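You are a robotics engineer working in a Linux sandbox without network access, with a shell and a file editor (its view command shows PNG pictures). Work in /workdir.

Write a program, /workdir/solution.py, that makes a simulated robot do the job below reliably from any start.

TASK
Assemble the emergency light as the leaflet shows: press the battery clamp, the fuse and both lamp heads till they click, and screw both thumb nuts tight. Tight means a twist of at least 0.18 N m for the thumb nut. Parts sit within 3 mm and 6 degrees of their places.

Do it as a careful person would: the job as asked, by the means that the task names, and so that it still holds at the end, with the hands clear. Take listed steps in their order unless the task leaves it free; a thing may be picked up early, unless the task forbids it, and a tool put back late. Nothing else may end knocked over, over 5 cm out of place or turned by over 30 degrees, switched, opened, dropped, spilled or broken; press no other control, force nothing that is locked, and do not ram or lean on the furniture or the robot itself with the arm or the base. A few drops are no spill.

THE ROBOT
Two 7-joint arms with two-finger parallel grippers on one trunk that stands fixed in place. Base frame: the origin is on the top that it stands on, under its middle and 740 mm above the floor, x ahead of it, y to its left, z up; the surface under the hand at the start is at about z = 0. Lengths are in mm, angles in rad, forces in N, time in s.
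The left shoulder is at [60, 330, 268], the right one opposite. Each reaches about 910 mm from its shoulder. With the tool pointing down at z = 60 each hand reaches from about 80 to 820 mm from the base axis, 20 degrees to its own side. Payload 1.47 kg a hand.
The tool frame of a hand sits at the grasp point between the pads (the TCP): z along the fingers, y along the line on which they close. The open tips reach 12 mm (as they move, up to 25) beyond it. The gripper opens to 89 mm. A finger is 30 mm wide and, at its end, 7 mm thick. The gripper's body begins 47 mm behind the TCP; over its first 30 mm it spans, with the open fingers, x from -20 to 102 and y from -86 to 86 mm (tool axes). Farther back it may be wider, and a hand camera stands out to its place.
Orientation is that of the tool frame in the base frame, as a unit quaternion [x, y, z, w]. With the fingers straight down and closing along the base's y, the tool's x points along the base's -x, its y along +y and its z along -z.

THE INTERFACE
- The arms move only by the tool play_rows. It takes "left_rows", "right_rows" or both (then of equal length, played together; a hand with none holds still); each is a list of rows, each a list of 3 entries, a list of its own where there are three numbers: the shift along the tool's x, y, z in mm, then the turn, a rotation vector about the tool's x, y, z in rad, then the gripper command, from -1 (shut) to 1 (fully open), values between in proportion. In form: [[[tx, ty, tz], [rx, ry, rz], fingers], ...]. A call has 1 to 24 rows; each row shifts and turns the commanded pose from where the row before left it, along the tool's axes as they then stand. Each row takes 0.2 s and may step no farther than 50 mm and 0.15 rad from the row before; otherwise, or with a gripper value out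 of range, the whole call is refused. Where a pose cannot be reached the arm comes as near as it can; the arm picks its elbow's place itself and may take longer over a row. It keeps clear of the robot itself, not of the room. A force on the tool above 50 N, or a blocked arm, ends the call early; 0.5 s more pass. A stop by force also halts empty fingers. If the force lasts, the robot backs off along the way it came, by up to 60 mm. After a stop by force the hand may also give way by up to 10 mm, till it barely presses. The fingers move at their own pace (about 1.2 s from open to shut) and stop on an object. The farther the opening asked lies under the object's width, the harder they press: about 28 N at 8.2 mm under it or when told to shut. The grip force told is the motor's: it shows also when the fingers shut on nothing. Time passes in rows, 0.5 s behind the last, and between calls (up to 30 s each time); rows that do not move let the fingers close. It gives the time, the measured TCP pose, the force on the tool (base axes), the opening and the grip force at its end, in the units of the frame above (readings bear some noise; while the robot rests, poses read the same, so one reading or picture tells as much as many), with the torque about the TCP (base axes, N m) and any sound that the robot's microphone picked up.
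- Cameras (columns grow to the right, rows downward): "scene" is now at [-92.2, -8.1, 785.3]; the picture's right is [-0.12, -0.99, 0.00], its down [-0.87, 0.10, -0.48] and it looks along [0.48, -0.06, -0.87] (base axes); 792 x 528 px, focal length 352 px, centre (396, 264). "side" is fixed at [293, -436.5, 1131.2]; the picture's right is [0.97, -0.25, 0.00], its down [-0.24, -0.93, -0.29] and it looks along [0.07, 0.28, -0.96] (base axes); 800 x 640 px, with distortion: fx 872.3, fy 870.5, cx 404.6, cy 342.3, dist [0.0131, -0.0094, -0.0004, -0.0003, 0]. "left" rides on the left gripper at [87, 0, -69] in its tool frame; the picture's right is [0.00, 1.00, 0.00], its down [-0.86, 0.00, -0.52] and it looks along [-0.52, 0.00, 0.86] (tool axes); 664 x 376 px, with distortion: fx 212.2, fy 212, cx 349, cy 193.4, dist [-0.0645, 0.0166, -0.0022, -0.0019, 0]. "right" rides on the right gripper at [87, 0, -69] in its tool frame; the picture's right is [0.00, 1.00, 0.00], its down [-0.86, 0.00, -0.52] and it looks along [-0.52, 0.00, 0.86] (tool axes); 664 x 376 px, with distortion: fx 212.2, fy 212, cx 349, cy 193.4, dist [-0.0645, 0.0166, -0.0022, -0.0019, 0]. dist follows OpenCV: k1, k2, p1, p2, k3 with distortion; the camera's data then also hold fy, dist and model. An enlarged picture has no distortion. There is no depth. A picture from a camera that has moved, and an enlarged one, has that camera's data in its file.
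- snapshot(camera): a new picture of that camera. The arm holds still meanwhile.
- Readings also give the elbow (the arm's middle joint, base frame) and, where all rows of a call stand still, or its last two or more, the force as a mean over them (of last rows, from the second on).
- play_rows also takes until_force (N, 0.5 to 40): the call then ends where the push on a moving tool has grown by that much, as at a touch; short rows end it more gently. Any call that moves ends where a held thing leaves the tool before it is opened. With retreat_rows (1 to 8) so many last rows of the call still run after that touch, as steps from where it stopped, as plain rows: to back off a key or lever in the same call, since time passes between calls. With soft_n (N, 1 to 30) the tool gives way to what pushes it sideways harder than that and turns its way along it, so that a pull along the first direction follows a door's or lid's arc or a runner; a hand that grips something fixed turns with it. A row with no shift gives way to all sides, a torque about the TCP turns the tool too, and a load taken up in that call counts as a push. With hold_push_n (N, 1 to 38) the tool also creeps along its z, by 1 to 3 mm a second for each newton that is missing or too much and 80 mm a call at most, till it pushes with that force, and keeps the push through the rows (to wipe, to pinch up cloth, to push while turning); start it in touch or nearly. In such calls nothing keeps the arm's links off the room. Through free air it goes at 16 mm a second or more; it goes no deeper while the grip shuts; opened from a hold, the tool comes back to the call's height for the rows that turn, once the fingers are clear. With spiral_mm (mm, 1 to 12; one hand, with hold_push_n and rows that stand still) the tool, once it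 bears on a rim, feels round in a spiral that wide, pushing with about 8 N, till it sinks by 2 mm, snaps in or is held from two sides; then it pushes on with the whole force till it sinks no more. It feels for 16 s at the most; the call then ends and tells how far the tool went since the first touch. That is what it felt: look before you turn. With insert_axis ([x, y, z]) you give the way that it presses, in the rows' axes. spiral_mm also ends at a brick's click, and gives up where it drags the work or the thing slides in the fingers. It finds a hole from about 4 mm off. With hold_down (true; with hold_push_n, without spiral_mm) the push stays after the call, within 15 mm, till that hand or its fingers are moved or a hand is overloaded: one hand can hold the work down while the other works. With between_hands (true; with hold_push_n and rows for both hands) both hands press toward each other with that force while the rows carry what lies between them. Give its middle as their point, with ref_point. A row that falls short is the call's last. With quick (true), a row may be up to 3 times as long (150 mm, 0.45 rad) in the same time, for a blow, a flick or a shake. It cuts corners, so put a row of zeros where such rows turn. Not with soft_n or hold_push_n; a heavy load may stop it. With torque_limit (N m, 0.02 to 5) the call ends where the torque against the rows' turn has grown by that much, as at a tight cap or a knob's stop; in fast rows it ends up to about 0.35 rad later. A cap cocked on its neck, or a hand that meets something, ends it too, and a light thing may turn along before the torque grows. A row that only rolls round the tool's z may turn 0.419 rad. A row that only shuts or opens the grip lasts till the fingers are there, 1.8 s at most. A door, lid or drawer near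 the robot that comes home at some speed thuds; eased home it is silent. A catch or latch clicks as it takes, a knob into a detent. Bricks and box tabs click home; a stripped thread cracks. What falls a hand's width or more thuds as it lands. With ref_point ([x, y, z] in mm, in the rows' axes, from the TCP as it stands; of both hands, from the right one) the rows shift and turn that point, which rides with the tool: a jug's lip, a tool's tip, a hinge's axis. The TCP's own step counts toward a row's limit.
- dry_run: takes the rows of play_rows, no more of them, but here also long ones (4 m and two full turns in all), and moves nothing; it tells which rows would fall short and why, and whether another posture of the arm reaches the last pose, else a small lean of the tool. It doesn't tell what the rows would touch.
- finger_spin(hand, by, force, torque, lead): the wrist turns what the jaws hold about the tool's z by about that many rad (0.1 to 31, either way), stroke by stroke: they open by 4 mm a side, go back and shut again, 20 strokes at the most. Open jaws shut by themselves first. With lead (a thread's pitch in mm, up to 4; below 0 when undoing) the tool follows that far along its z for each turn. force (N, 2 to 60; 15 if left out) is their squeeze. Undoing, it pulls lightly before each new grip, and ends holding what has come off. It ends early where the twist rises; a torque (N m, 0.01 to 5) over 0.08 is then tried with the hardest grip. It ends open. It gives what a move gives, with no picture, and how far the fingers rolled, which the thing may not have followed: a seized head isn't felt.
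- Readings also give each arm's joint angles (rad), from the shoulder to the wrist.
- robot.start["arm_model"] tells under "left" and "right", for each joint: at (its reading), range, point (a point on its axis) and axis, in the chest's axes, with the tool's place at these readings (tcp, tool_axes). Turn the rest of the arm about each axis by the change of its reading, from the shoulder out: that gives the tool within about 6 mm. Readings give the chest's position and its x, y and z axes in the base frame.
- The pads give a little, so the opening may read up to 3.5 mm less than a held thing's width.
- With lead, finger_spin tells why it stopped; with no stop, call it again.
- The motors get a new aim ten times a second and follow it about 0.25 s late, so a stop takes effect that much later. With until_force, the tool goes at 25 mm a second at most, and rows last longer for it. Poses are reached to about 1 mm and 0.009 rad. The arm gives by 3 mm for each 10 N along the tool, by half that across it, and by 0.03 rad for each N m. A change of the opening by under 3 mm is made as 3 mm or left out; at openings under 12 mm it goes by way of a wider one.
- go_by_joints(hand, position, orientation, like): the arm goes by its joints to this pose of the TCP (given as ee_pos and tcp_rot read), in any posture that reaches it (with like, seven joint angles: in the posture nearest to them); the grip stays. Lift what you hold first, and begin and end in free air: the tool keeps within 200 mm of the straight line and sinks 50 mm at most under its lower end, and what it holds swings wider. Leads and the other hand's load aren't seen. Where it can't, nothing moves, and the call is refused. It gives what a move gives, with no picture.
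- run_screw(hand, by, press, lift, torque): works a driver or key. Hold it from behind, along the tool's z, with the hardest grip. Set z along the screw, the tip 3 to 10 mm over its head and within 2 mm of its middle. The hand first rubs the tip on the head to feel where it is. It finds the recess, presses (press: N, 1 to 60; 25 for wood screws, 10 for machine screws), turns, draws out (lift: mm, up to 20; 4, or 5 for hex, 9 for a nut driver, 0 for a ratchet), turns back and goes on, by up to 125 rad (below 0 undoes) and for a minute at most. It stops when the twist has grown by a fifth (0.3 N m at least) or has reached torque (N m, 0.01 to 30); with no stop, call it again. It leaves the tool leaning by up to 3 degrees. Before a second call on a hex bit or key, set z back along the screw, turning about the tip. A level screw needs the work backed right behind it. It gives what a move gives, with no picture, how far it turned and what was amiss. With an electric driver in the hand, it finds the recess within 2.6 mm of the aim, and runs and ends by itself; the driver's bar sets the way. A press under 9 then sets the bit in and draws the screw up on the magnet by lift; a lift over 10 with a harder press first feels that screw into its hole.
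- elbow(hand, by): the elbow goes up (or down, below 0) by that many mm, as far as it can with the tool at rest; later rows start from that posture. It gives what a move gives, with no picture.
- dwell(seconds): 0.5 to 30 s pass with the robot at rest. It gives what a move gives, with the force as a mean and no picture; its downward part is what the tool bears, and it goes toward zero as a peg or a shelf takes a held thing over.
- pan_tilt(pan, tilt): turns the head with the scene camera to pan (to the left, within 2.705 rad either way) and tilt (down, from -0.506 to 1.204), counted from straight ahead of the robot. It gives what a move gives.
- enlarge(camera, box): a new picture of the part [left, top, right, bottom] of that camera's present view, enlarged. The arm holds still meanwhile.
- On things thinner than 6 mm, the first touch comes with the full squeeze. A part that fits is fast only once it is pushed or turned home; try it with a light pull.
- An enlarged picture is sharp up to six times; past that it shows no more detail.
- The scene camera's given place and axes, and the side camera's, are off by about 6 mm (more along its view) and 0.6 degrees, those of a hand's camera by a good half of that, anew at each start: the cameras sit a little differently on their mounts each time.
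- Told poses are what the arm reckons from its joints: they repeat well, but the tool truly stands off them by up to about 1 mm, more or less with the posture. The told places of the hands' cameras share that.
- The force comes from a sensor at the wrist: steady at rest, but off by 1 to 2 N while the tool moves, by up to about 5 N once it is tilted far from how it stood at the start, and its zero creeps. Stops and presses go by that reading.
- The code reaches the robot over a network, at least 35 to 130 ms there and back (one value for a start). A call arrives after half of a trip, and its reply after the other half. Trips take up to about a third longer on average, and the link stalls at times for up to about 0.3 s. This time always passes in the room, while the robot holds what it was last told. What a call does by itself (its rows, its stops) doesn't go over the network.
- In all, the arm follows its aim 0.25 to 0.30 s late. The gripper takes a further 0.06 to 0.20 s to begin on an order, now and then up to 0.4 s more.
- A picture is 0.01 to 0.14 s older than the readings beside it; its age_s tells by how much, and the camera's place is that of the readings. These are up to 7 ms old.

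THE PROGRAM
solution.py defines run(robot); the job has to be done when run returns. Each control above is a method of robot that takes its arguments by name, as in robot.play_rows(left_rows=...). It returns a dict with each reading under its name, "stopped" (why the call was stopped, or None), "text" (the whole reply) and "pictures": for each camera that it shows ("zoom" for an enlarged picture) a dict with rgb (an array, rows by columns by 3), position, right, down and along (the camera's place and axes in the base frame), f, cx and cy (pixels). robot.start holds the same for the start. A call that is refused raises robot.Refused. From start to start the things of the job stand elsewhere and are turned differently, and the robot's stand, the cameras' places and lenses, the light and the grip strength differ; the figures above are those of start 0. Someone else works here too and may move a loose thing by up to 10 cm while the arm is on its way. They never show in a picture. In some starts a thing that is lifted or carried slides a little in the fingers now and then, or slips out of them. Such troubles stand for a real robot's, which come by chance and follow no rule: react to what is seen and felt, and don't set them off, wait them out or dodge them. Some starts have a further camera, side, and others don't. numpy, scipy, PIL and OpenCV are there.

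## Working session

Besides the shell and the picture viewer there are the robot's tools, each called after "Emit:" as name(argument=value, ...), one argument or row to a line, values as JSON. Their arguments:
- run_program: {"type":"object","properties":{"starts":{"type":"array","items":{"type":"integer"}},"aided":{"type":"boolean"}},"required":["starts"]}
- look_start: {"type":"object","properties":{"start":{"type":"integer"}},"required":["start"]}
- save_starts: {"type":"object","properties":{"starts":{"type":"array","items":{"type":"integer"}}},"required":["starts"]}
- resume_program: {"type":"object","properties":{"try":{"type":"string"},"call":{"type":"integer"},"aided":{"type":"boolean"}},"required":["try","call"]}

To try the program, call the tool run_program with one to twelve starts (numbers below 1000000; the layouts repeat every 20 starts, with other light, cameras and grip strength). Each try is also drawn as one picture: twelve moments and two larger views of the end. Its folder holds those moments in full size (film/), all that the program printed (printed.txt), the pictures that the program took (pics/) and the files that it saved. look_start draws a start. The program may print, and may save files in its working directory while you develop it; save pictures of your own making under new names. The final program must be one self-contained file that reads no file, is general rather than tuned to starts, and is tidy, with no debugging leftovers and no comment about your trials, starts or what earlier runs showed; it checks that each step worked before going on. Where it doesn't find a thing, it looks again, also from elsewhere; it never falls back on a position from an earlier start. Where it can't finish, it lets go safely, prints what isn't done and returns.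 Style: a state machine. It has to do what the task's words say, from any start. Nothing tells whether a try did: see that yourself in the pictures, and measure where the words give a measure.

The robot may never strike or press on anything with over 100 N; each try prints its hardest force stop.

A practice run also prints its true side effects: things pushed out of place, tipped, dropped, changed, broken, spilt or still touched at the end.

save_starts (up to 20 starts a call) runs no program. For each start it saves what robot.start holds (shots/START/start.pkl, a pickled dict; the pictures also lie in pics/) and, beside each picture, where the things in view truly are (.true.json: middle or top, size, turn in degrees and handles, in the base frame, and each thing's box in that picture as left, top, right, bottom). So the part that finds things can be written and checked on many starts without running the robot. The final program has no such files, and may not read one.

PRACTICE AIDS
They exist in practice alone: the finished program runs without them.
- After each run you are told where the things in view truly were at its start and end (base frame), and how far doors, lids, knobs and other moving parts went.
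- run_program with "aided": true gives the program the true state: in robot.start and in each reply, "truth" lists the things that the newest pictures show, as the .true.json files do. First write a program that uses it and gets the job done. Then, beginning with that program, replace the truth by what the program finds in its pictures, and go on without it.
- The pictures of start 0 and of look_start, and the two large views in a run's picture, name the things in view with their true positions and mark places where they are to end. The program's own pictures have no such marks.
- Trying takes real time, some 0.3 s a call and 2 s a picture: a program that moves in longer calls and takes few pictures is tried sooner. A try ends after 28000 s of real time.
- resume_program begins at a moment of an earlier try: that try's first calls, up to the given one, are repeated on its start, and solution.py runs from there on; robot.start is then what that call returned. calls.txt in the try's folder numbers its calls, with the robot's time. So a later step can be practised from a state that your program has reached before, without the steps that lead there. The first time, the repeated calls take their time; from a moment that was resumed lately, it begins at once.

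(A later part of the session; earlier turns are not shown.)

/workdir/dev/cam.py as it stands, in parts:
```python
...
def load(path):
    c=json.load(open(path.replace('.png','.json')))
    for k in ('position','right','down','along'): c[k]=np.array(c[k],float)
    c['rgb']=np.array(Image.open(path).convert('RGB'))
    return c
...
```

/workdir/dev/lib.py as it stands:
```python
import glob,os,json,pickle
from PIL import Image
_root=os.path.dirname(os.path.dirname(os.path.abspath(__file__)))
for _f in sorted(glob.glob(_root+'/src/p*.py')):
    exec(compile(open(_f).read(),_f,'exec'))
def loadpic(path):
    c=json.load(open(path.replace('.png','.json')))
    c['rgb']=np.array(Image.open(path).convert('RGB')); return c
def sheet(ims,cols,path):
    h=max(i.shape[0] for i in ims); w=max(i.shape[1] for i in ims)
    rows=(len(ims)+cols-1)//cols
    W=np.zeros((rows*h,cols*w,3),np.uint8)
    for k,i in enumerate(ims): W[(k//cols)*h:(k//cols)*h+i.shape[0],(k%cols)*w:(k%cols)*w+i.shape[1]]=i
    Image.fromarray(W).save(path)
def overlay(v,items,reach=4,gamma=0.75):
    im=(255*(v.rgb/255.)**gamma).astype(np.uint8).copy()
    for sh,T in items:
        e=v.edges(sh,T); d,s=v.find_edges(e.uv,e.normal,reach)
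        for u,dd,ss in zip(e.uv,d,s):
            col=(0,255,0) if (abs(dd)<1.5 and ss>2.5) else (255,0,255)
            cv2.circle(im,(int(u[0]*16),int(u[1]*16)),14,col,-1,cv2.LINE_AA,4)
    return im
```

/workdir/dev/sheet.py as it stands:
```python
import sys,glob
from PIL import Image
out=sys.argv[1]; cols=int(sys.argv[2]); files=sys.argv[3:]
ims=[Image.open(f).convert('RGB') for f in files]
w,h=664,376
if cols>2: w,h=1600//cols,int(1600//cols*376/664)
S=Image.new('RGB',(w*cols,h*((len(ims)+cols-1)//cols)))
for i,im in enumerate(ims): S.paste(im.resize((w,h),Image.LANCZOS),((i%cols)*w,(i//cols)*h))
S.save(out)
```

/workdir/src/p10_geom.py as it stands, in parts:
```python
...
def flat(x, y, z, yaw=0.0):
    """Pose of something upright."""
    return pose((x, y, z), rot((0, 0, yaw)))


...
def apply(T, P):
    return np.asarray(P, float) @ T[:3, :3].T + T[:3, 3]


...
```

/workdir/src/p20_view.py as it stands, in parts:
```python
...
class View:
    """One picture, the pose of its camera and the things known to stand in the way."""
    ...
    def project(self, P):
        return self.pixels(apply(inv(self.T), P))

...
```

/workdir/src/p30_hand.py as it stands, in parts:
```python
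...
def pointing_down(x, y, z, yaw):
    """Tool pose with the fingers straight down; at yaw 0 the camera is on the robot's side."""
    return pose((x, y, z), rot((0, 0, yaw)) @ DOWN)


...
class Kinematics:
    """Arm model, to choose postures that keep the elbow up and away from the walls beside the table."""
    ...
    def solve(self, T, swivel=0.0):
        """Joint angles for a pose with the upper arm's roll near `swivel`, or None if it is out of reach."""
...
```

View /workdir/tmp/s.png

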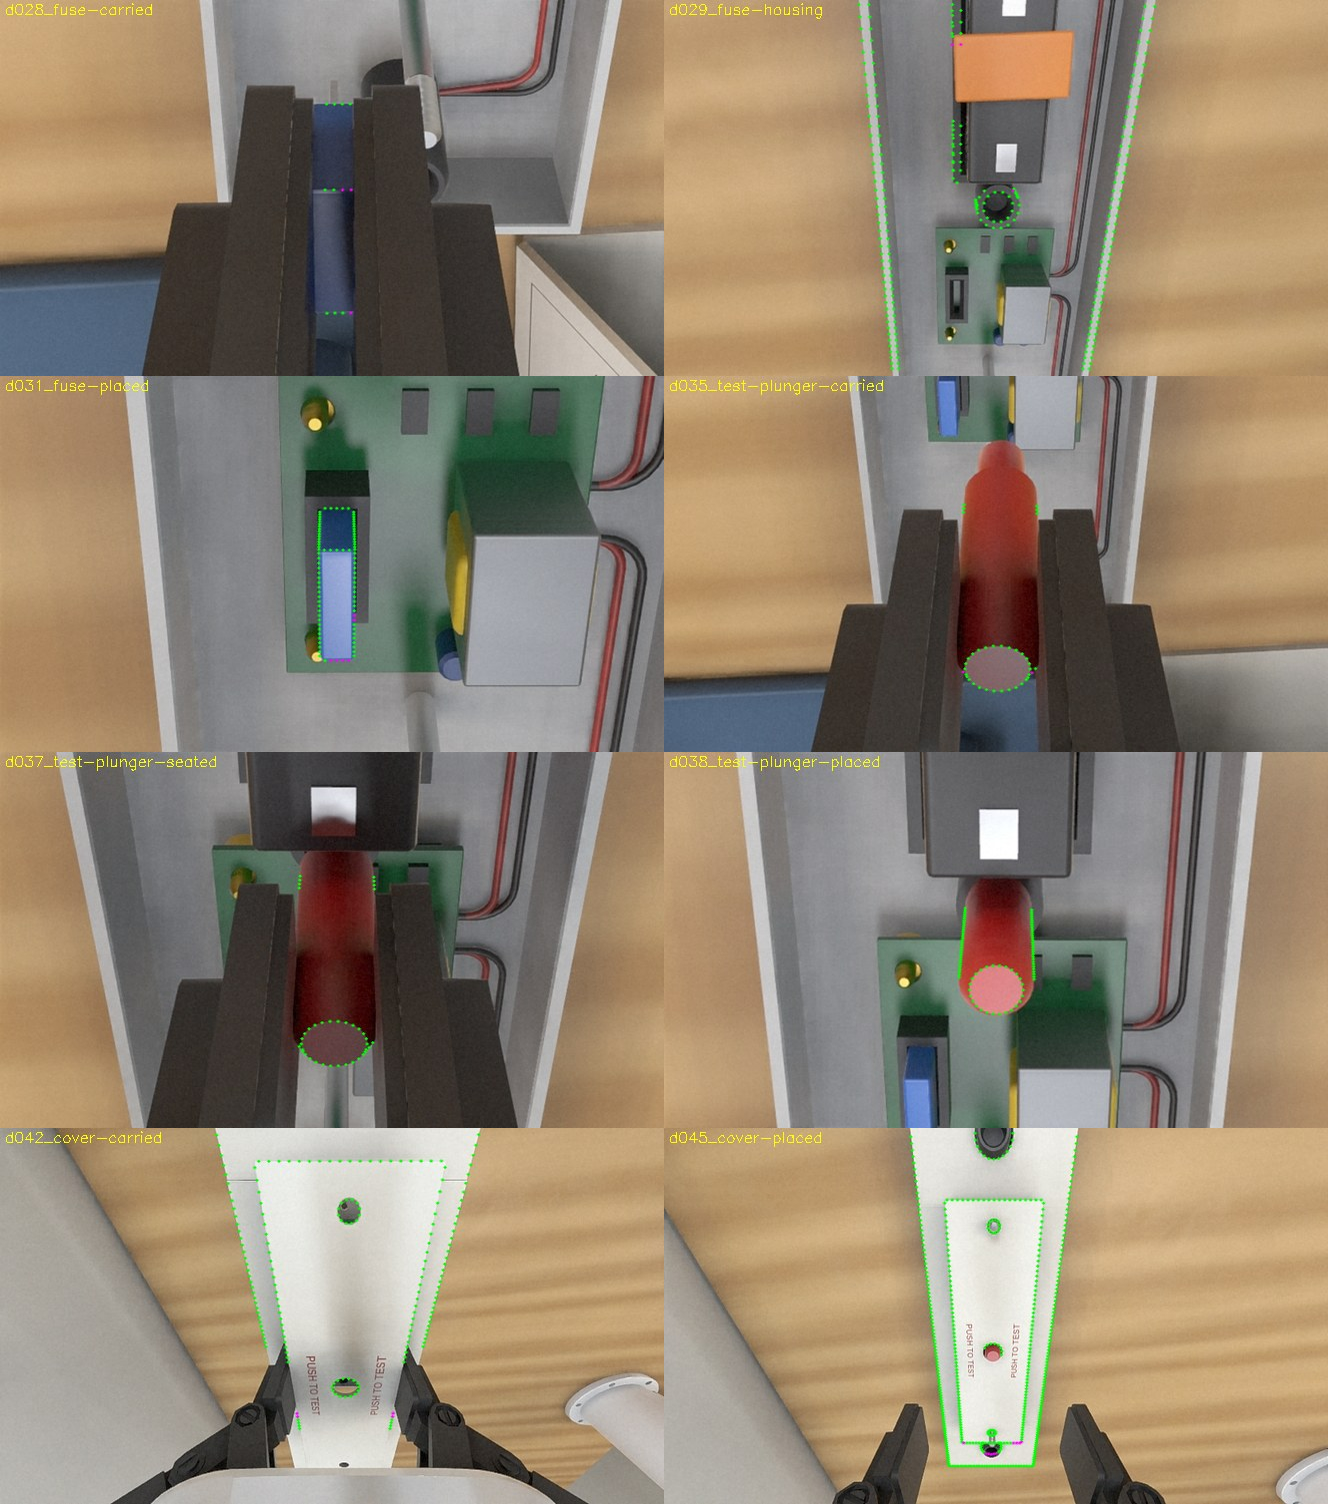

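```bash
cd /workdir/runs/005_start6; python3 ../../dev/sheet.py ../../tmp/s.png 2 d049*.jpg d050*.jpg d051*.jpg d055*.jpg d066*.jpg d068*.jpg d069*.jpg d070*.jpg; cat ../../dev/adjust.py; cat ../../dev/geo_parts.py | head -60
```

```text
from lib import *
np.set_printoptions(suppress=True,linewidth=170)
class Fixed(Shape):
    """shape whose sample counts are frozen by a first build"""
    def __init__(s,spacing,counts):
        Shape.__init__(s,spacing); s.counts=counts; s.i=0
    def _steps(s,length,least=3):
        if s.i==len(s.counts): s.counts.append(max(least,int(round(length/s.spacing))))
        n=s.counts[s.i]; s.i+=1
        return (np.arange(n)+0.5)/n
def adjust(objs,views,nset,reaches=(10,10,8,6,5,4,3,3),corr0=None,corr_sig=(5,5,5,.02,.02,.02),dsig=3):
    """objs: dict name->(builder,dims,fixed,T0,sig6,spacing); views have .set and .objs"""
    names=list(objs); nv=len(views); counts={n:[] for n in names}
    def mk(n,d):
        s=Fixed(objs[n][5],counts[n]); objs[n][0](s,SimpleNamespace(**d)); return s
    keys=[(n,k) for n in names for k in objs[n][1] if k not in objs[n][2]]
    o1=6*nset; o2=o1+6*len(names); o3=o2+len(keys); x=np.zeros(o3+6*nv)
    C0=corr0 or [np.eye(4)]*nset
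    sig=np.r_[list(corr_sig)*nset,np.concatenate([objs[n][4] for n in names]),[dsig]*len(keys),([.15]*3+[.0004]*3)*nv]
    def unpack(x):
        d={n:dict(objs[n][1]) for n in names}
        for i,(n,k) in enumerate(keys): d[n][k]+=x[o2+i]
        for i,v in enumerate(views): v.T=v.told@C0[v.set]@twist(x[6*v.set:6*v.set+6])@twist(x[o3+6*i:o3+6*i+6])
        return d,{n:objs[n][3]@twist(x[o1+6*i:o1+6*i+6]) for i,n in enumerate(names)},{n:mk(n,d[n]) for n in names}
    for it,reach in enumerate(reaches):
        d,H,S=unpack(x); obs=[]
        for i,v in enumerate(views):
            for n in v.objs:
                T=H[n]; v.blockers=[(S[m],H[m]) for m in names if m!=n and getattr(v,'block',True)]
                if it==0:
                    for span,step,sg in (((7,7,0,0,0,0),.7,3),((1,1,3,0,0,.012),.35,2)):
                        m=grid(span,(step,step,1,1,1,.006)); T=T@m[agreement(v,S[n],T,m,sg).argmax()]
                e=v.edges(S[n],T); o,s=v.find_edges(e.uv,e.normal,reach); k=s>2
                obs.append((i,n,e.index[k],e.uv[k]+o[k,None]*e.normal[k],e.normal[k],e.weight[k]))
        def res(x):
            d,H,S=unpack(x); out=[]
            for i,n,idx,uv,nn,w in obs:
                v=views[i]; P=S[n].edges(apply(inv(H[n]),v.eye))[0][idx]
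                out.append(np.sum((v.project(apply(H[n],P))-uv)*nn,1)*np.sqrt(w))
            return np.concatenate(out)
        r=res(x); J=np.zeros((len(r),len(x))); own=np.concatenate([[o[0]]*len(o[2]) for o in obs]).astype(int)
        for j in range(o3):
            dx=np.zeros(len(x)); dx[j]=sig[j]*1e-3; J[:,j]=(res(x+dx)-r)/dx[j]
        for j in range(6):
            dx=np.zeros(len(x)); dx[o3+j::6]=sig[o3+j]*1e-2; J[np.arange(len(r)),o3+6*own+j]=(res(x+dx)-r)/(sig[o3+j]*1e-2)
        st=np.zeros(len(x))
        for k in range(14):
            rr=r+J@st; c=max(1.0,(30 if it==0 else 4)*0.6**k)
            w=1/(1+(rr/c)**2)/4/c
            st=-np.linalg.solve(J.T@(J*w[:,None])+np.diag(1/sig**2),J.T@(w*r)+x/sig**2)
        x=x+st; r=res(x)
    print('n',len(r),'med',np.median(abs(r)).round(3),'in',(abs(r)<1.5).mean().round(3))
    d,H,S=unpack(x)
    print('corr',x[:o1].reshape(-1,6).round(4))
    for n in names: print(n,H[n][:3,3].round(2),rotvec(H[n]).round(4),{k:round(float(v),2) for k,v in d[n].items()})
    return d,H,S,[C0[i]@twist(x[6*i:6*i+6]) for i in range(nset)]
import sys; sys.path.insert(0,'dev')
from adjust import *
import cam
dd='runs/003_start6/'
def battery(s,d):
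    s.box(0,0,0,d.h,d.l,d.w,d.f)
    for k in (-1,1): s.rect(k*d.tx,0,d.tz,d.tl,d.tw)
def clamp(s,d):
    s.box(0,0,d.h-d.top,d.h,d.l,d.w,d.f,foot=False)
    for k in (-1,1): s.box(0,k*(d.w-d.t)/2,0,d.h-d.top,d.l,d.t,d.f)
def board(s,d):
    s.box(0,0,0,d.t,d.l,d.w,foot=False)
    s.box(d.cx,d.cy,d.t,d.ch,d.cl,d.cw,d.f,foot=False)
    s.box(d.hx,d.hy,d.t,d.hh,d.hl,d.hw); s.rect(d.hx,d.hy,d.hh,d.il,d.iw)
    for k in (-1,1): s.ring(k*d.px,d.py,d.t,d.pr)
    s.box(d.cx,d.cy,d.y0,d.y1,d.yl,d.yw,1.0,weight=.3)
def fuse(s,d):
    s.box(0,0,d.z0,d.h,d.l,d.w,d.f)
def plunger(s,d):
    s.drum(0,0,d.z0,d.z1,d.r); s.ring(0,0,d.h,d.rt); s.ring(0,0,d.z1,d.r); s.drum(0,0,d.z1,d.h,d.r,d.rt,outline=False)
def lamp(s,d):
    s.ring(0,0,d.z1,d.r); s.ring(0,0,d.z2,d.ri); s.ring(0,0,d.z3,d.ry); s.drum(0,0,d.z0,d.z1,d.r)
def nut(s,d):
    s.ring(0,0,d.h,d.ri); s.ring(0,0,d.h,d.rt,weight=.3); s.drum(0,0,0,d.z1,d.r); s.ring(0,0,d.z1,d.r,weight=.3); s.ring(0,0,0,d.r,weight=.3)
F=lambda x,y: flat(x,y,4,-np.pi/2)
sg=[1,1,.15,.001,.001,.01]
objs=dict(
 battery=(battery,dict(l=56,w=24,h=43,f=.8,tx=20,tz=43.7,tl=8,tw=6),(),F(385,-255),sg,1.5),
 clamp=(clamp,dict(l=16,w=33,h=32,f=.7,t=4,top=4),(),F(385,-332),sg,1.5),
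 board=(board,dict(t=2,l=56,w=50,cx=0,cy=12,ch=28,cl=26,cw=20,f=.7,hx=0,hy=-17,hh=12,hl=22,hw=10,il=17,iw=6,px=21,py=-19,pr=2.6,y0=8,y1=23,yl=14,yw=23),(),F(385,-165),sg,1.5),
 fuse=(fuse,dict(z0=7,h=20.5,l=19,w=5,f=.5),(),F(310,-300),sg,1.0),
 plunger=(plunger,dict(z0=14,z1=45,h=49,r=6,rt=4),('z0',),F(463,-325),sg,1.5),
 lamp=(lamp,dict(z0=44,z1=55,z2=56,z3=55,r=26,ri=22.5,ry=7),('z0',),F(463,-160),sg,2.0),
 nut=(nut,dict(h=14,z1=13,r=12.8,rt=11.8,ri=3.2),(),F(310,-155),sg,1.5))
V=[]
for n in objs:
    for f in sorted(glob.glob(dd+n+'_*.png')):
        b=os.path.basename(f)[:-4]
        if b in ('plunger_v2','plunger_v3','nut_v0','lamp_v1','plunger_v1'): continue
        v=View(loadpic(f)); v.set=0; v.objs=[n]; v.name=b; V.append(v)
d,H,S,C=adjust(objs,V,1)
pickle.dump(C,open('tmp/c3r.pkl','wb'))
sheet([overlay(v,[(S[n],H[n]) for n in v.objs])[:,130:534] for v in V if v.name.split('_')[0] in ('board','lamp','fuse','plunger','nut','clamp') and v.name not in ('fuse_v2','clamp_v2','nut_v2')],5,'tmp/a.png')
def cover(s,d):
    s.box(0,0,0,d.z,d.l,d.w); s.box(0,0,d.z,d.h,d.hl,d.hw,d.f)
    s.ring(0,0,d.h,d.r0)
    for k in (-1,1): s.ring(k*d.x1,0,d.h,d.r1); s.ring(k*d.x2,0,d.z,d.r2)
objs=dict(cover=(cover,dict(z=9,l=317,w=97,h=35,hl=192,hw=62,f=.3,r0=7.5,x1=82,r1=4,x2=128,r2=12.5),(),flat(385,342,0,np.radians(9)),[1,1,1,.002,.002,.01],3.))
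V=[]
for f in sorted(glob.glob(dd+'cover_*.png')):
    v=View(loadpic(f)); v.set=0; v.objs=['cover']; V.append(v)
d,H,S,C=adjust(objs,V,1,corr0=[twist(np.array([-3.6335,2.0864,-1.1889,-0.0022,0.0048,-0.0012]))],corr_sig=[.1]*3+[.0003]*3,reaches=(16,14,12,8,6,4,3,3))
sheet([overlay(v,[(S[n],H[n]) for n in v.objs]) for v in V[:4]],2,'tmp/b.png')
```

View /workdir/tmp/s.png

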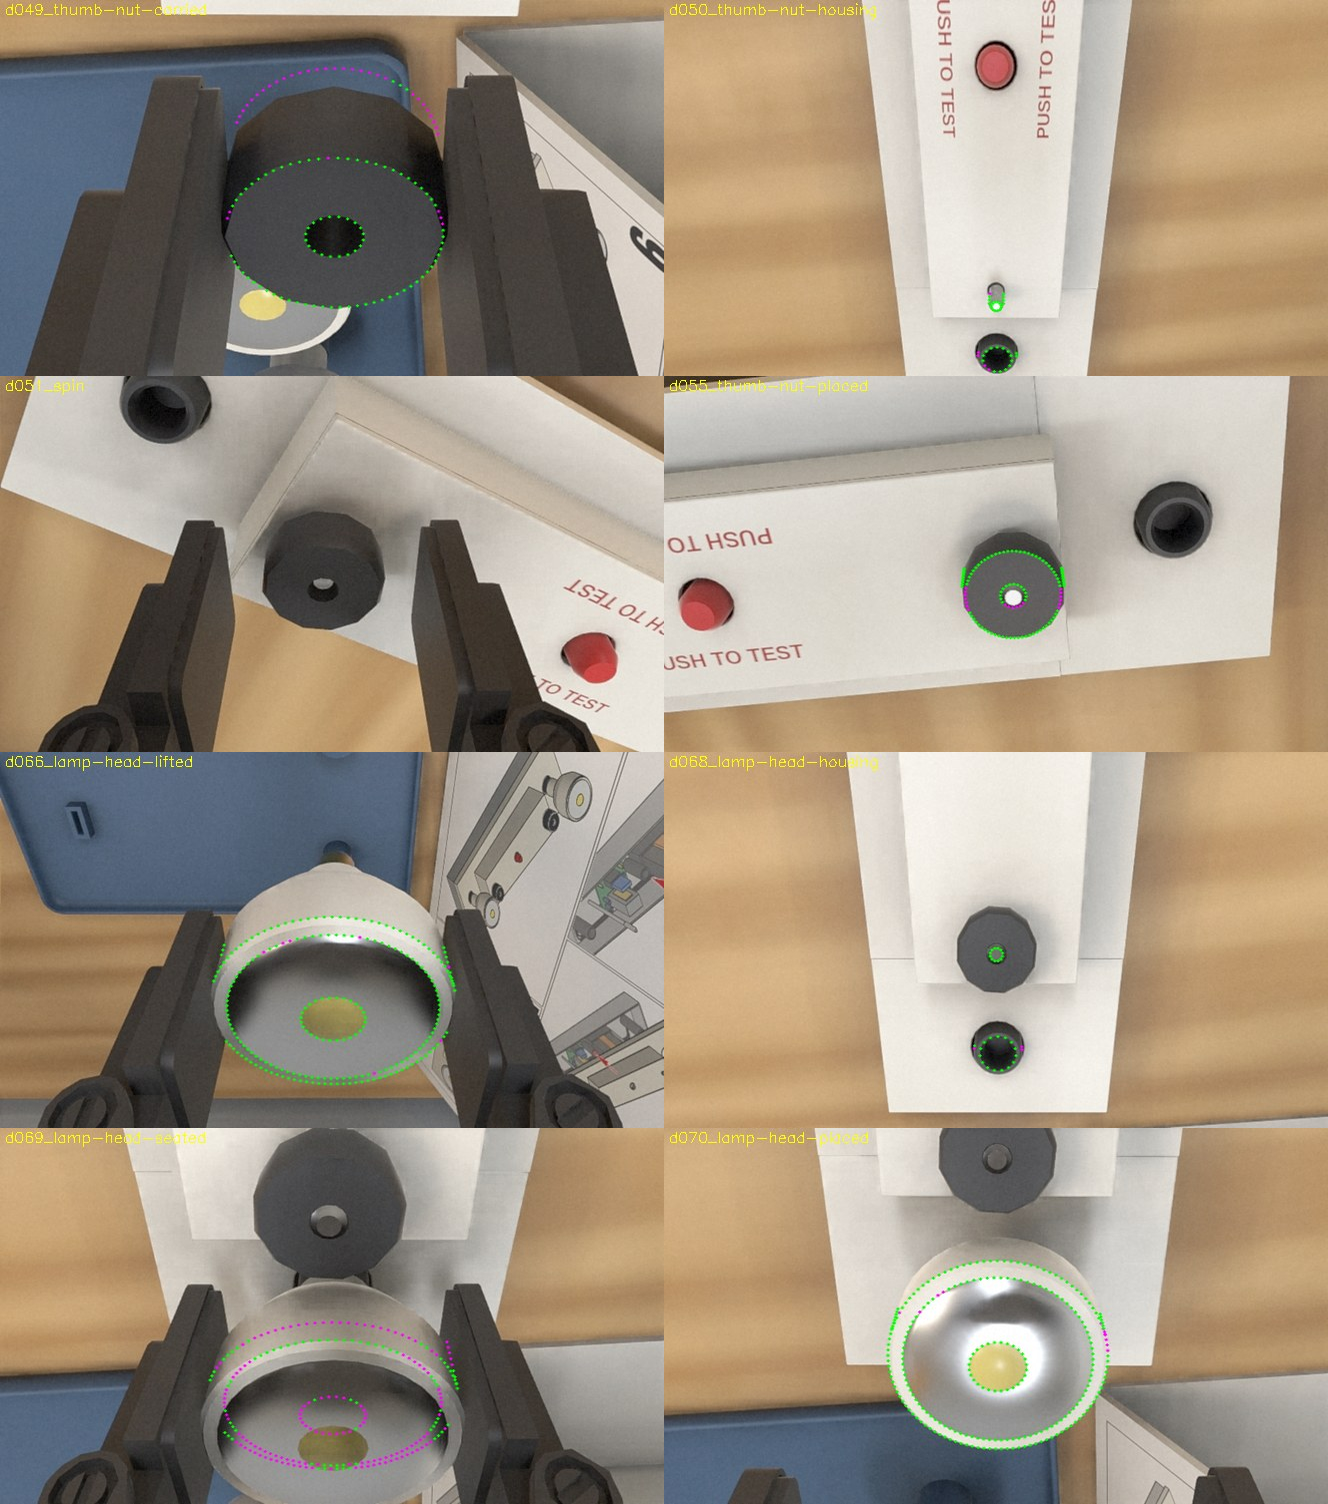

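```bash
cd /workdir && cat >> dev/lib.py <<'E'
def dview(run,tag):
    """View behind a dump of a run, with the poses drawn in it."""
    f=glob.glob('%s/%s/%s*.pkl'%(_root,run,tag))[0]; m=pickle.load(open(f,'rb'))
    j=np.array(Image.open(f[:-4]+'.jpg').convert('L').resize((83,47)),float); best=None
    for p in sorted(glob.glob('%s/%s/pics/*_zoom.json'%(_root,run))):
        c=json.load(open(p))
        if np.abs(np.array(c['position'])-m['told'][:3,3]).max()<0.11 and np.abs(np.array(c['along'])-m['told'][:3,2]).max()<1e-3:
            v=View(loadpic(p[:-5]+'.png')); g=np.array(Image.fromarray((255*(v.rgb/255.)**.75).astype(np.uint8)).convert('L').resize((83,47)),float)
            d=np.abs(g-j).mean()
            if best is None or d<best[0]: best=(d,v)
    v=best[1]; v.T=m['T']; v.tool=m['tool']; return v,m['items']
E
cat > tmp/t1.py <<'E'
import sys; sys.path.insert(0,'dev')
from lib import *
def draw(v,T,rings,lines=(),k=2,crop=(200,0,464,376)):
    im=cv2.resize((255*(v.rgb/255.)**.7).astype(np.uint8),None,fx=k,fy=k,interpolation=cv2.INTER_CUBIC)
    a=np.linspace(0,2*np.pi,40)
    for z,r in rings:
        for u in v.project(apply(T,np.c_[r*np.cos(a),r*np.sin(a),0*a+z])): cv2.circle(im,tuple(int(x) for x in (u+.5)*k),1,(0,255,0),-1)
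    for p in lines:
        u=v.project(apply(T,p)); cv2.circle(im,tuple(int(x) for x in (u+.5)*k),1,(0,255,0),-1)
    return im[crop[1]*k:crop[3]*k,crop[0]*k:crop[2]*k]
ims=[]
v,(T,)=dview('runs/005_start6','d034'); ims.append(draw(v,T,[(0,3.2),(1,4),(12,5),(14,5.95)]))
v,(T,)=dview('runs/005_start6','d067'); ims.append(draw(v,T,[(0,5),(15,6),(26,10),(44,26)]))
v,(T,)=dview('runs/005_start6','d073'); ims.append(draw(v,T,[(0,5),(15,6),(26,10),(44,26)]))
v,(T,)=dview('runs/005_start6','d058'); ims.append(draw(v,T,[(4,12.7),(0,6)]))
v,(T,)=dview('runs/005_start6','d027'); ims.append(draw(v,T,[],[(x,y,z) for x in (-7,) for y in(-.4,.4) for z in (0,7)]))
v,(T,)=dview('runs/005_start6','d006'); ims.append(draw(v,T,[]))
sheet(ims,3,'tmp/s.png')
E
python3 tmp/t1.py
```

```text
(no output)
```

View /workdir/tmp/s.png

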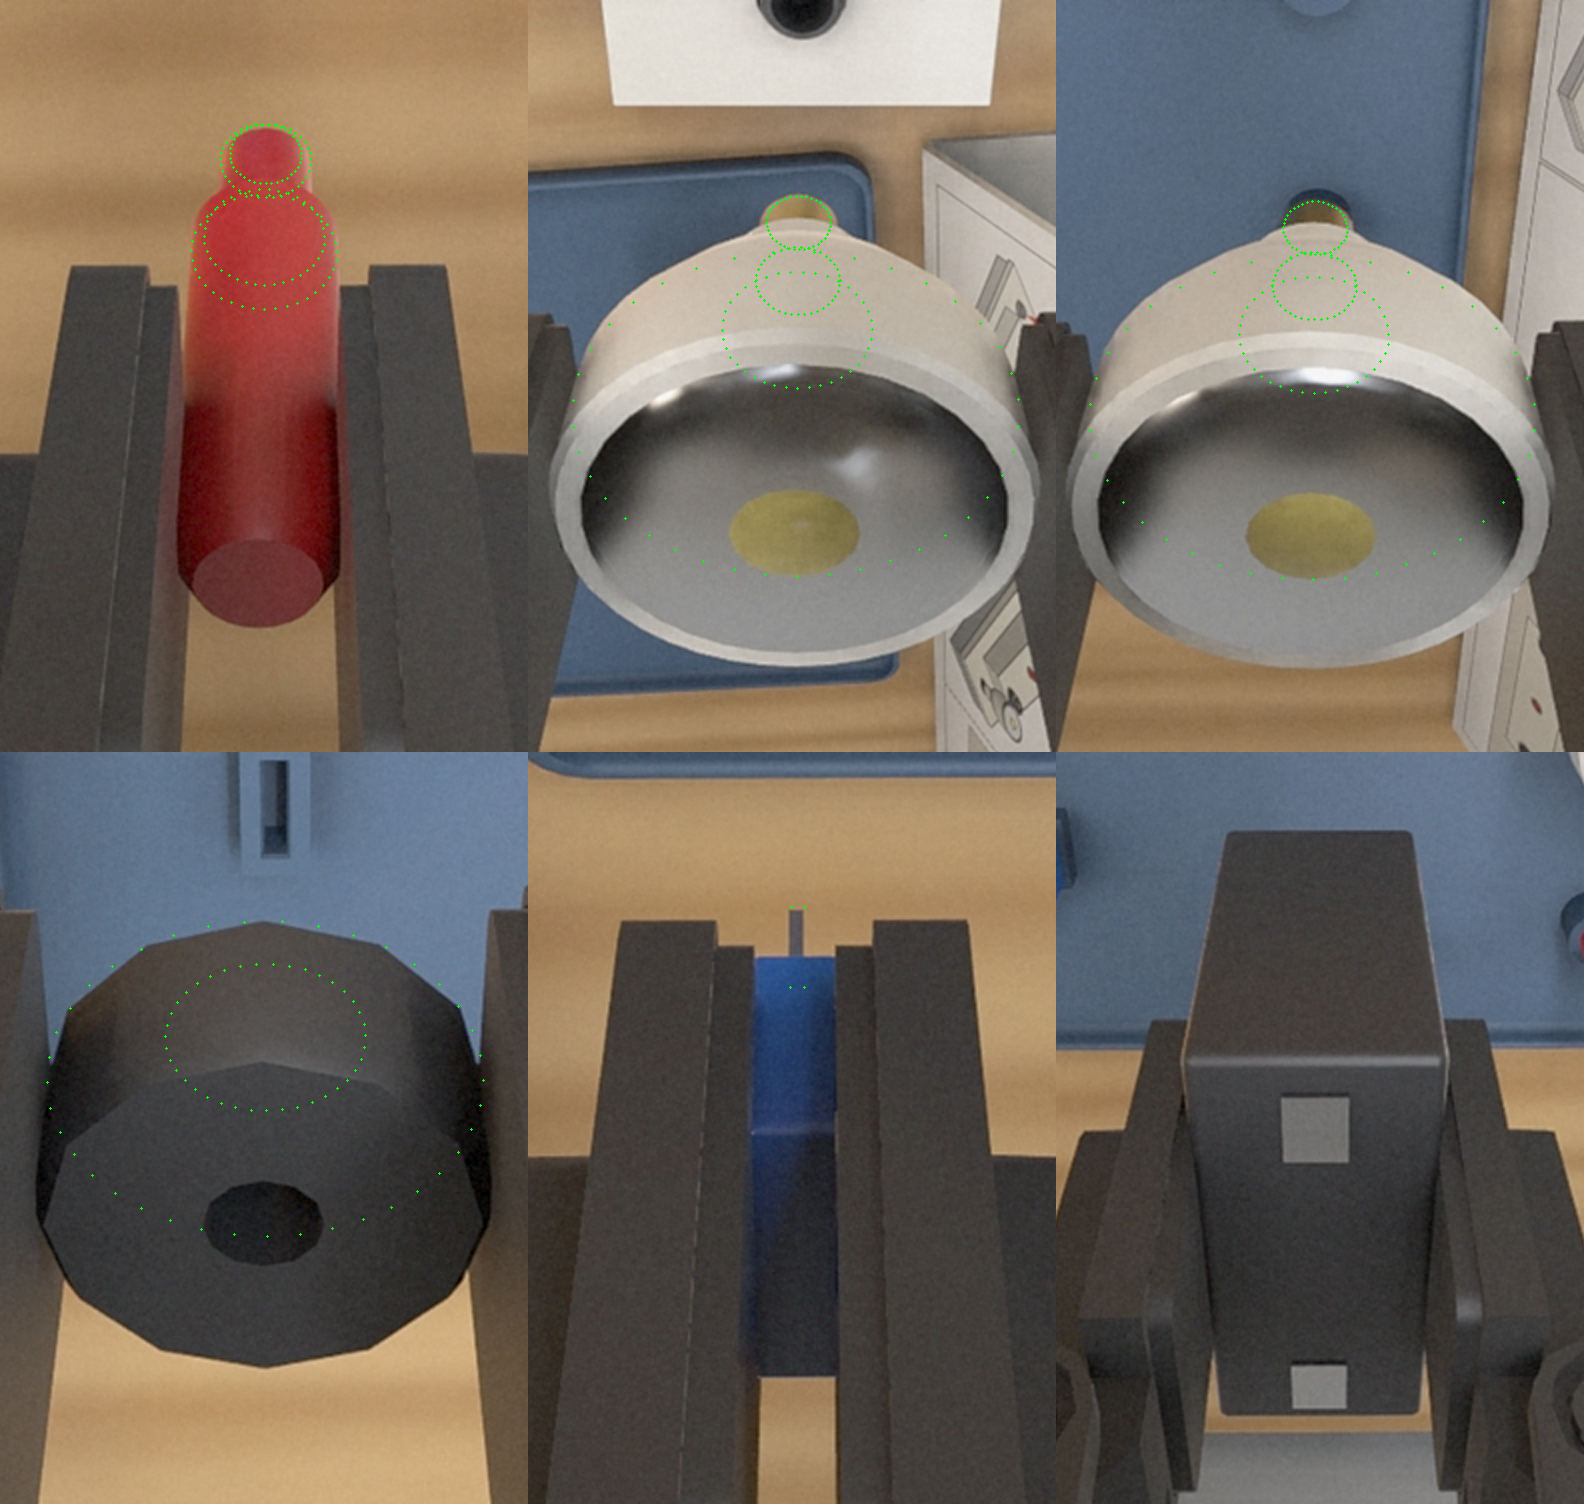

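```bash
cd /workdir && ls runs/003_start6/*.png | tr '\n' ' ' | cut -c1-1500; cat > tmp/t2.py <<'E'
import sys; sys.path.insert(0,'dev')
from lib import *
C=pickle.load(open('tmp/c3r.pkl','rb'))[0]
ims=[]
prof=[(0,5),(1,5.8),(15,5.8),(15,8),(24,8),(40,26),(56,26)]
def draw(v,T):
    k=2
    im=cv2.resize((255*(v.rgb/255.)**.7).astype(np.uint8),None,fx=k,fy=k,interpolation=cv2.INTER_CUBIC)
    a=np.linspace(0,2*np.pi,50)
    for z,r in prof:
        for u in v.project(apply(T,np.c_[r*np.cos(a),r*np.sin(a),0*a+z])): cv2.circle(im,tuple(int(x) for x in (u+.5)*k),1,(0,255,0),-1)
    return im[:,300:1028]
for f in sorted(glob.glob('runs/003_start6/lamp_*.png'))[:4]:
    v=View(loadpic(f),C); ims.append(draw(v,flat(463,-160,4)))
sheet(ims,2,'tmp/s.png')
E
python3 tmp/t2.py
```

```text
runs/003_start6/battery_top.png runs/003_start6/battery_v0.png runs/003_start6/battery_v1.png runs/003_start6/battery_v2.png runs/003_start6/battery_v3.png runs/003_start6/board_top.png runs/003_start6/board_v0.png runs/003_start6/board_v1.png runs/003_start6/board_v2.png runs/003_start6/clamp_top.png runs/003_start6/clamp_v0.png runs/003_start6/clamp_v1.png runs/003_start6/clamp_v2.png runs/003_start6/clamp_v3.png runs/003_start6/cover_side0.png runs/003_start6/cover_side1.png runs/003_start6/cover_top0.png runs/003_start6/cover_top1.png runs/003_start6/cover_top2.png runs/003_start6/film.png runs/003_start6/fuse_top.png runs/003_start6/fuse_v0.png runs/003_start6/fuse_v1.png runs/003_start6/fuse_v2.png runs/003_start6/fuse_v3.png runs/003_start6/house_far0.png runs/003_start6/house_far1.png runs/003_start6/house_far2.png runs/003_start6/house_near0.png runs/003_start6/house_near1.png runs/003_start6/house_near2.png runs/003_start6/house_top0.png runs/003_start6/house_top1.png runs/003_start6/house_top2.png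 runs/003_start6/house_top3.png runs/003_start6/lamp_top.png runs/003_start6/lamp_v0.png runs/003_start6/lamp_v1.png runs/003_start6/lamp_v2.png runs/003_start6/nut_top.png runs/003_start6/nut_v0.png runs/003_start6/nut_v1.png runs/003_start6/nut_v2.png runs/003_start6/plunger_top.png runs/003_start6/plunger_v0.png runs/003_start6/plunger_v1.png runs/003_start6/plunger_v2.png runs/003_start6/plunger_v3.png 
```

View /workdir/tmp/s.png

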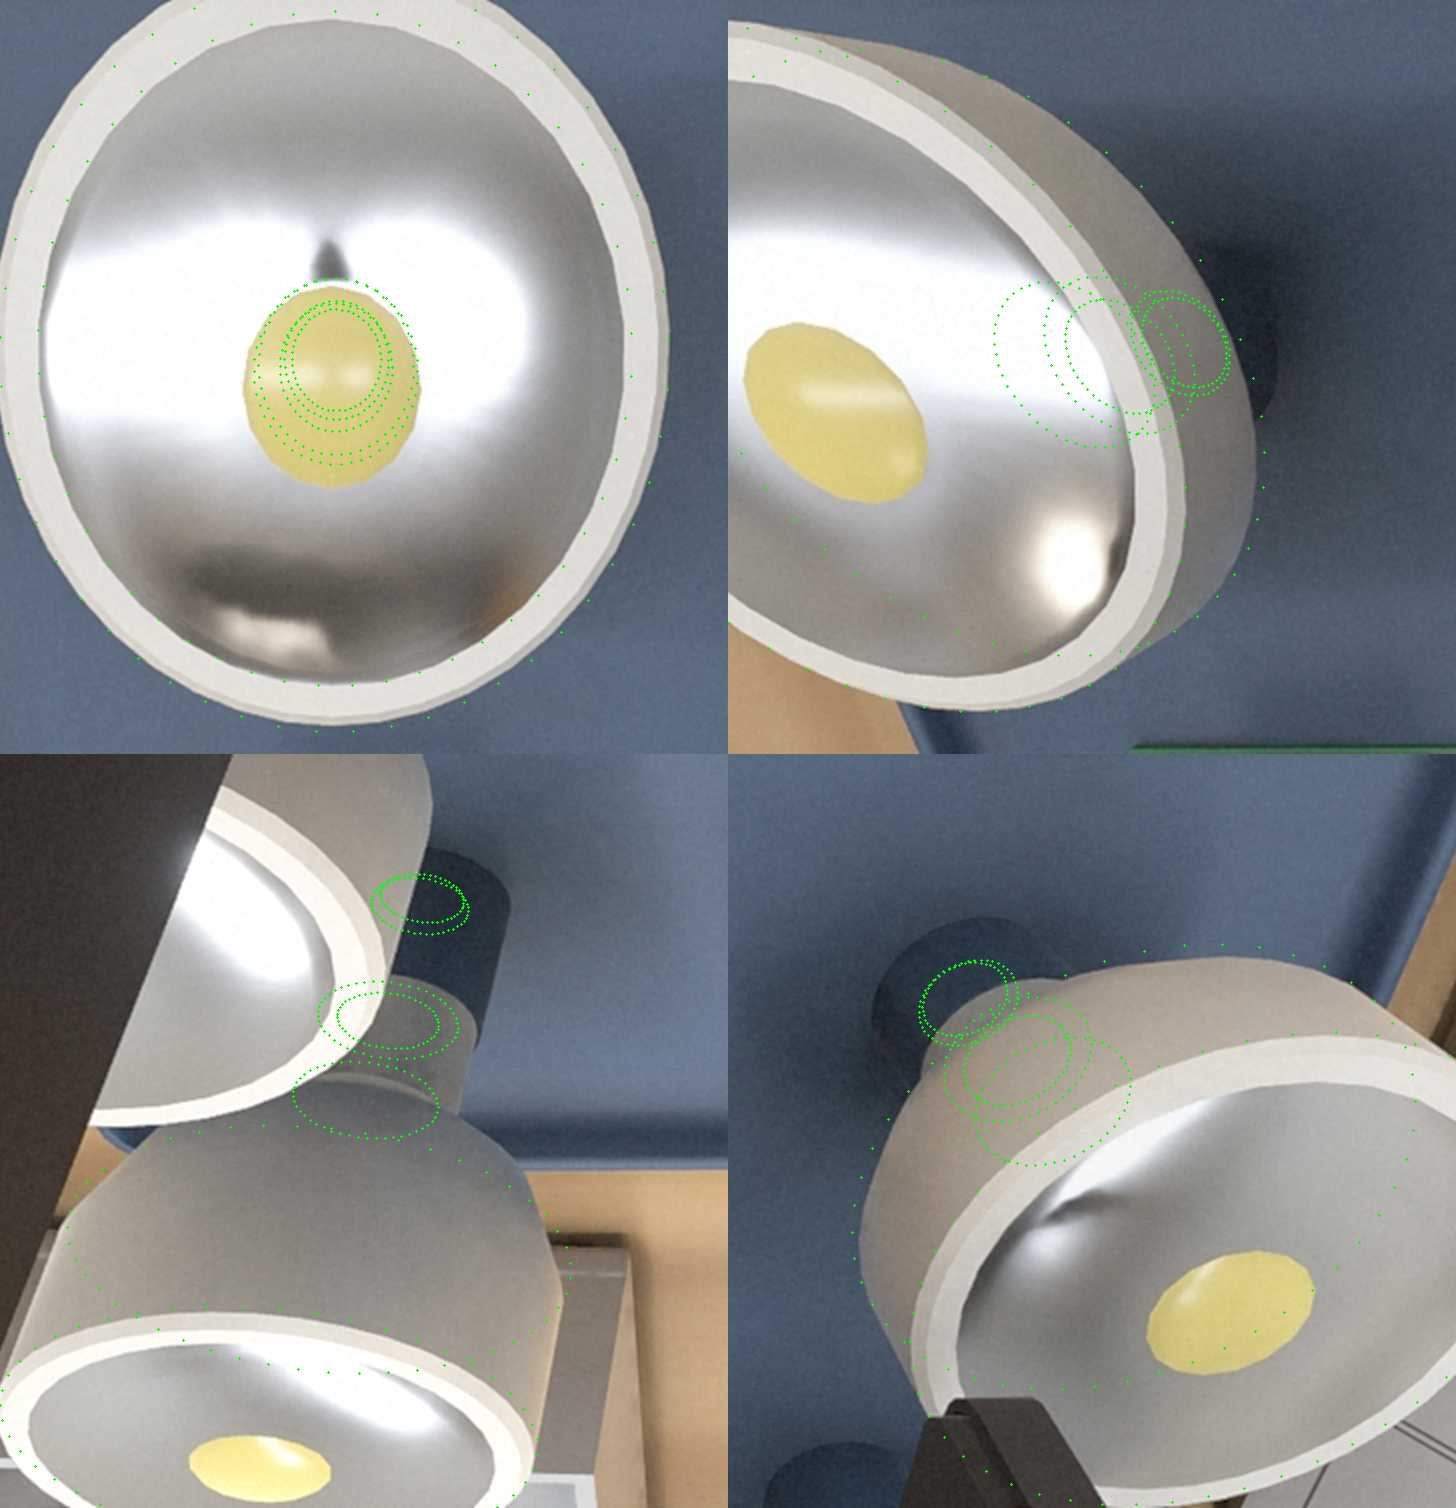

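```bash
cd /workdir && cat > tmp/t3.py <<'E'
import sys,time; sys.path.insert(0,'dev')
from lib import *
s=pickle.load(open('shots/6/start.pkl','rb'))
for side,k in (('right',-1),('left',1)):
    A=Kinematics(s,side)
    for z in (40,90,140,190,240,300):
        lo,hi=500,760
        while hi-lo>2:
            m=(lo+hi)/2; b=-k*0.8
            if A.solve(pointing_down(60+m*np.cos(b),330*k+m*np.sin(b),z,np.radians(270))) is None: hi=m
            else: lo=m
        print(side,z,round(lo),end='; ')
    print()
A=Kinematics(s,'right')
for z in (38,70,148):
  for p in ((238,-355),(245,-280),(251,-210),(225,-340)):
    t=time.time(); q=A.solve(pointing_down(*p,z,np.radians(270))); print(p,z,None if q is None else q.round(2),round(time.time()-t,2))
A=Kinematics(s,'left')
for p,y in (((463,-160),270),((463,-160),90),((310,-155),270),((516,207),270),((385,340),180)):
    print(p,y,A.solve(pointing_down(*p,70,np.radians(y))).round(2))
E
python3 tmp/t3.py
```

```text
right 40 722; right 90 719; right 140 711; right 190 700; right 240 685; right 300 659; 
left 40 722; left 90 718; left 140 711; left 190 700; left 240 684; left 300 659; 
(238, -355) 38 None 0.08
(245, -280) 38 [-0.55 -1.21  1.32  3.11  1.3   1.22 -2.09] 0.07
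(251, -210) 38 [ 0.56 -0.42 -0.    3.1  -0.    0.46 -1.01] 0.04
(225, -340) 38 None 0.06
(238, -355) 70 [-1.   -1.69  1.26  3.11  1.26  1.7  -2.54] 0.06
(245, -280) 70 [-0.44 -1.18  1.03  3.11  1.02  1.2  -1.98] 0.05
(251, -210) 70 [ 0.56 -0.6  -0.    3.08 -0.    0.66 -1.01] 0.03
(225, -340) 70 None 0.06
(238, -355) 148 [-0.14 -1.14 -0.    3.06 -0.    1.23 -1.71] 0.05
(245, -280) 148 [ 0.26 -1.06 -0.    3.03 -0.    1.17 -1.31] 0.04
(251, -210) 148 [ 0.56 -0.85 -0.    2.95 -0.    1.04 -1.01] 0.02
(225, -340) 148 [-0.06 -1.25 -0.    3.09 -0.    1.3  -1.63] 0.04
(463, -160) 270 [0.88 0.73 0.   1.46 0.   0.95 2.45]
(463, -160) 90 [ 0.88  0.73 -0.    1.46  0.    0.95 -0.69]
(310, -155) 270 [ 1.09  0.45 -0.    1.92  0.    0.77  2.67]
(516, 207) 270 [ 0.26  0.25 -0.    2.22 -0.    0.66  1.83]
(385, 340) 180 [-0.03 -0.17  0.    2.75 -0.    0.56 -0.03]
```

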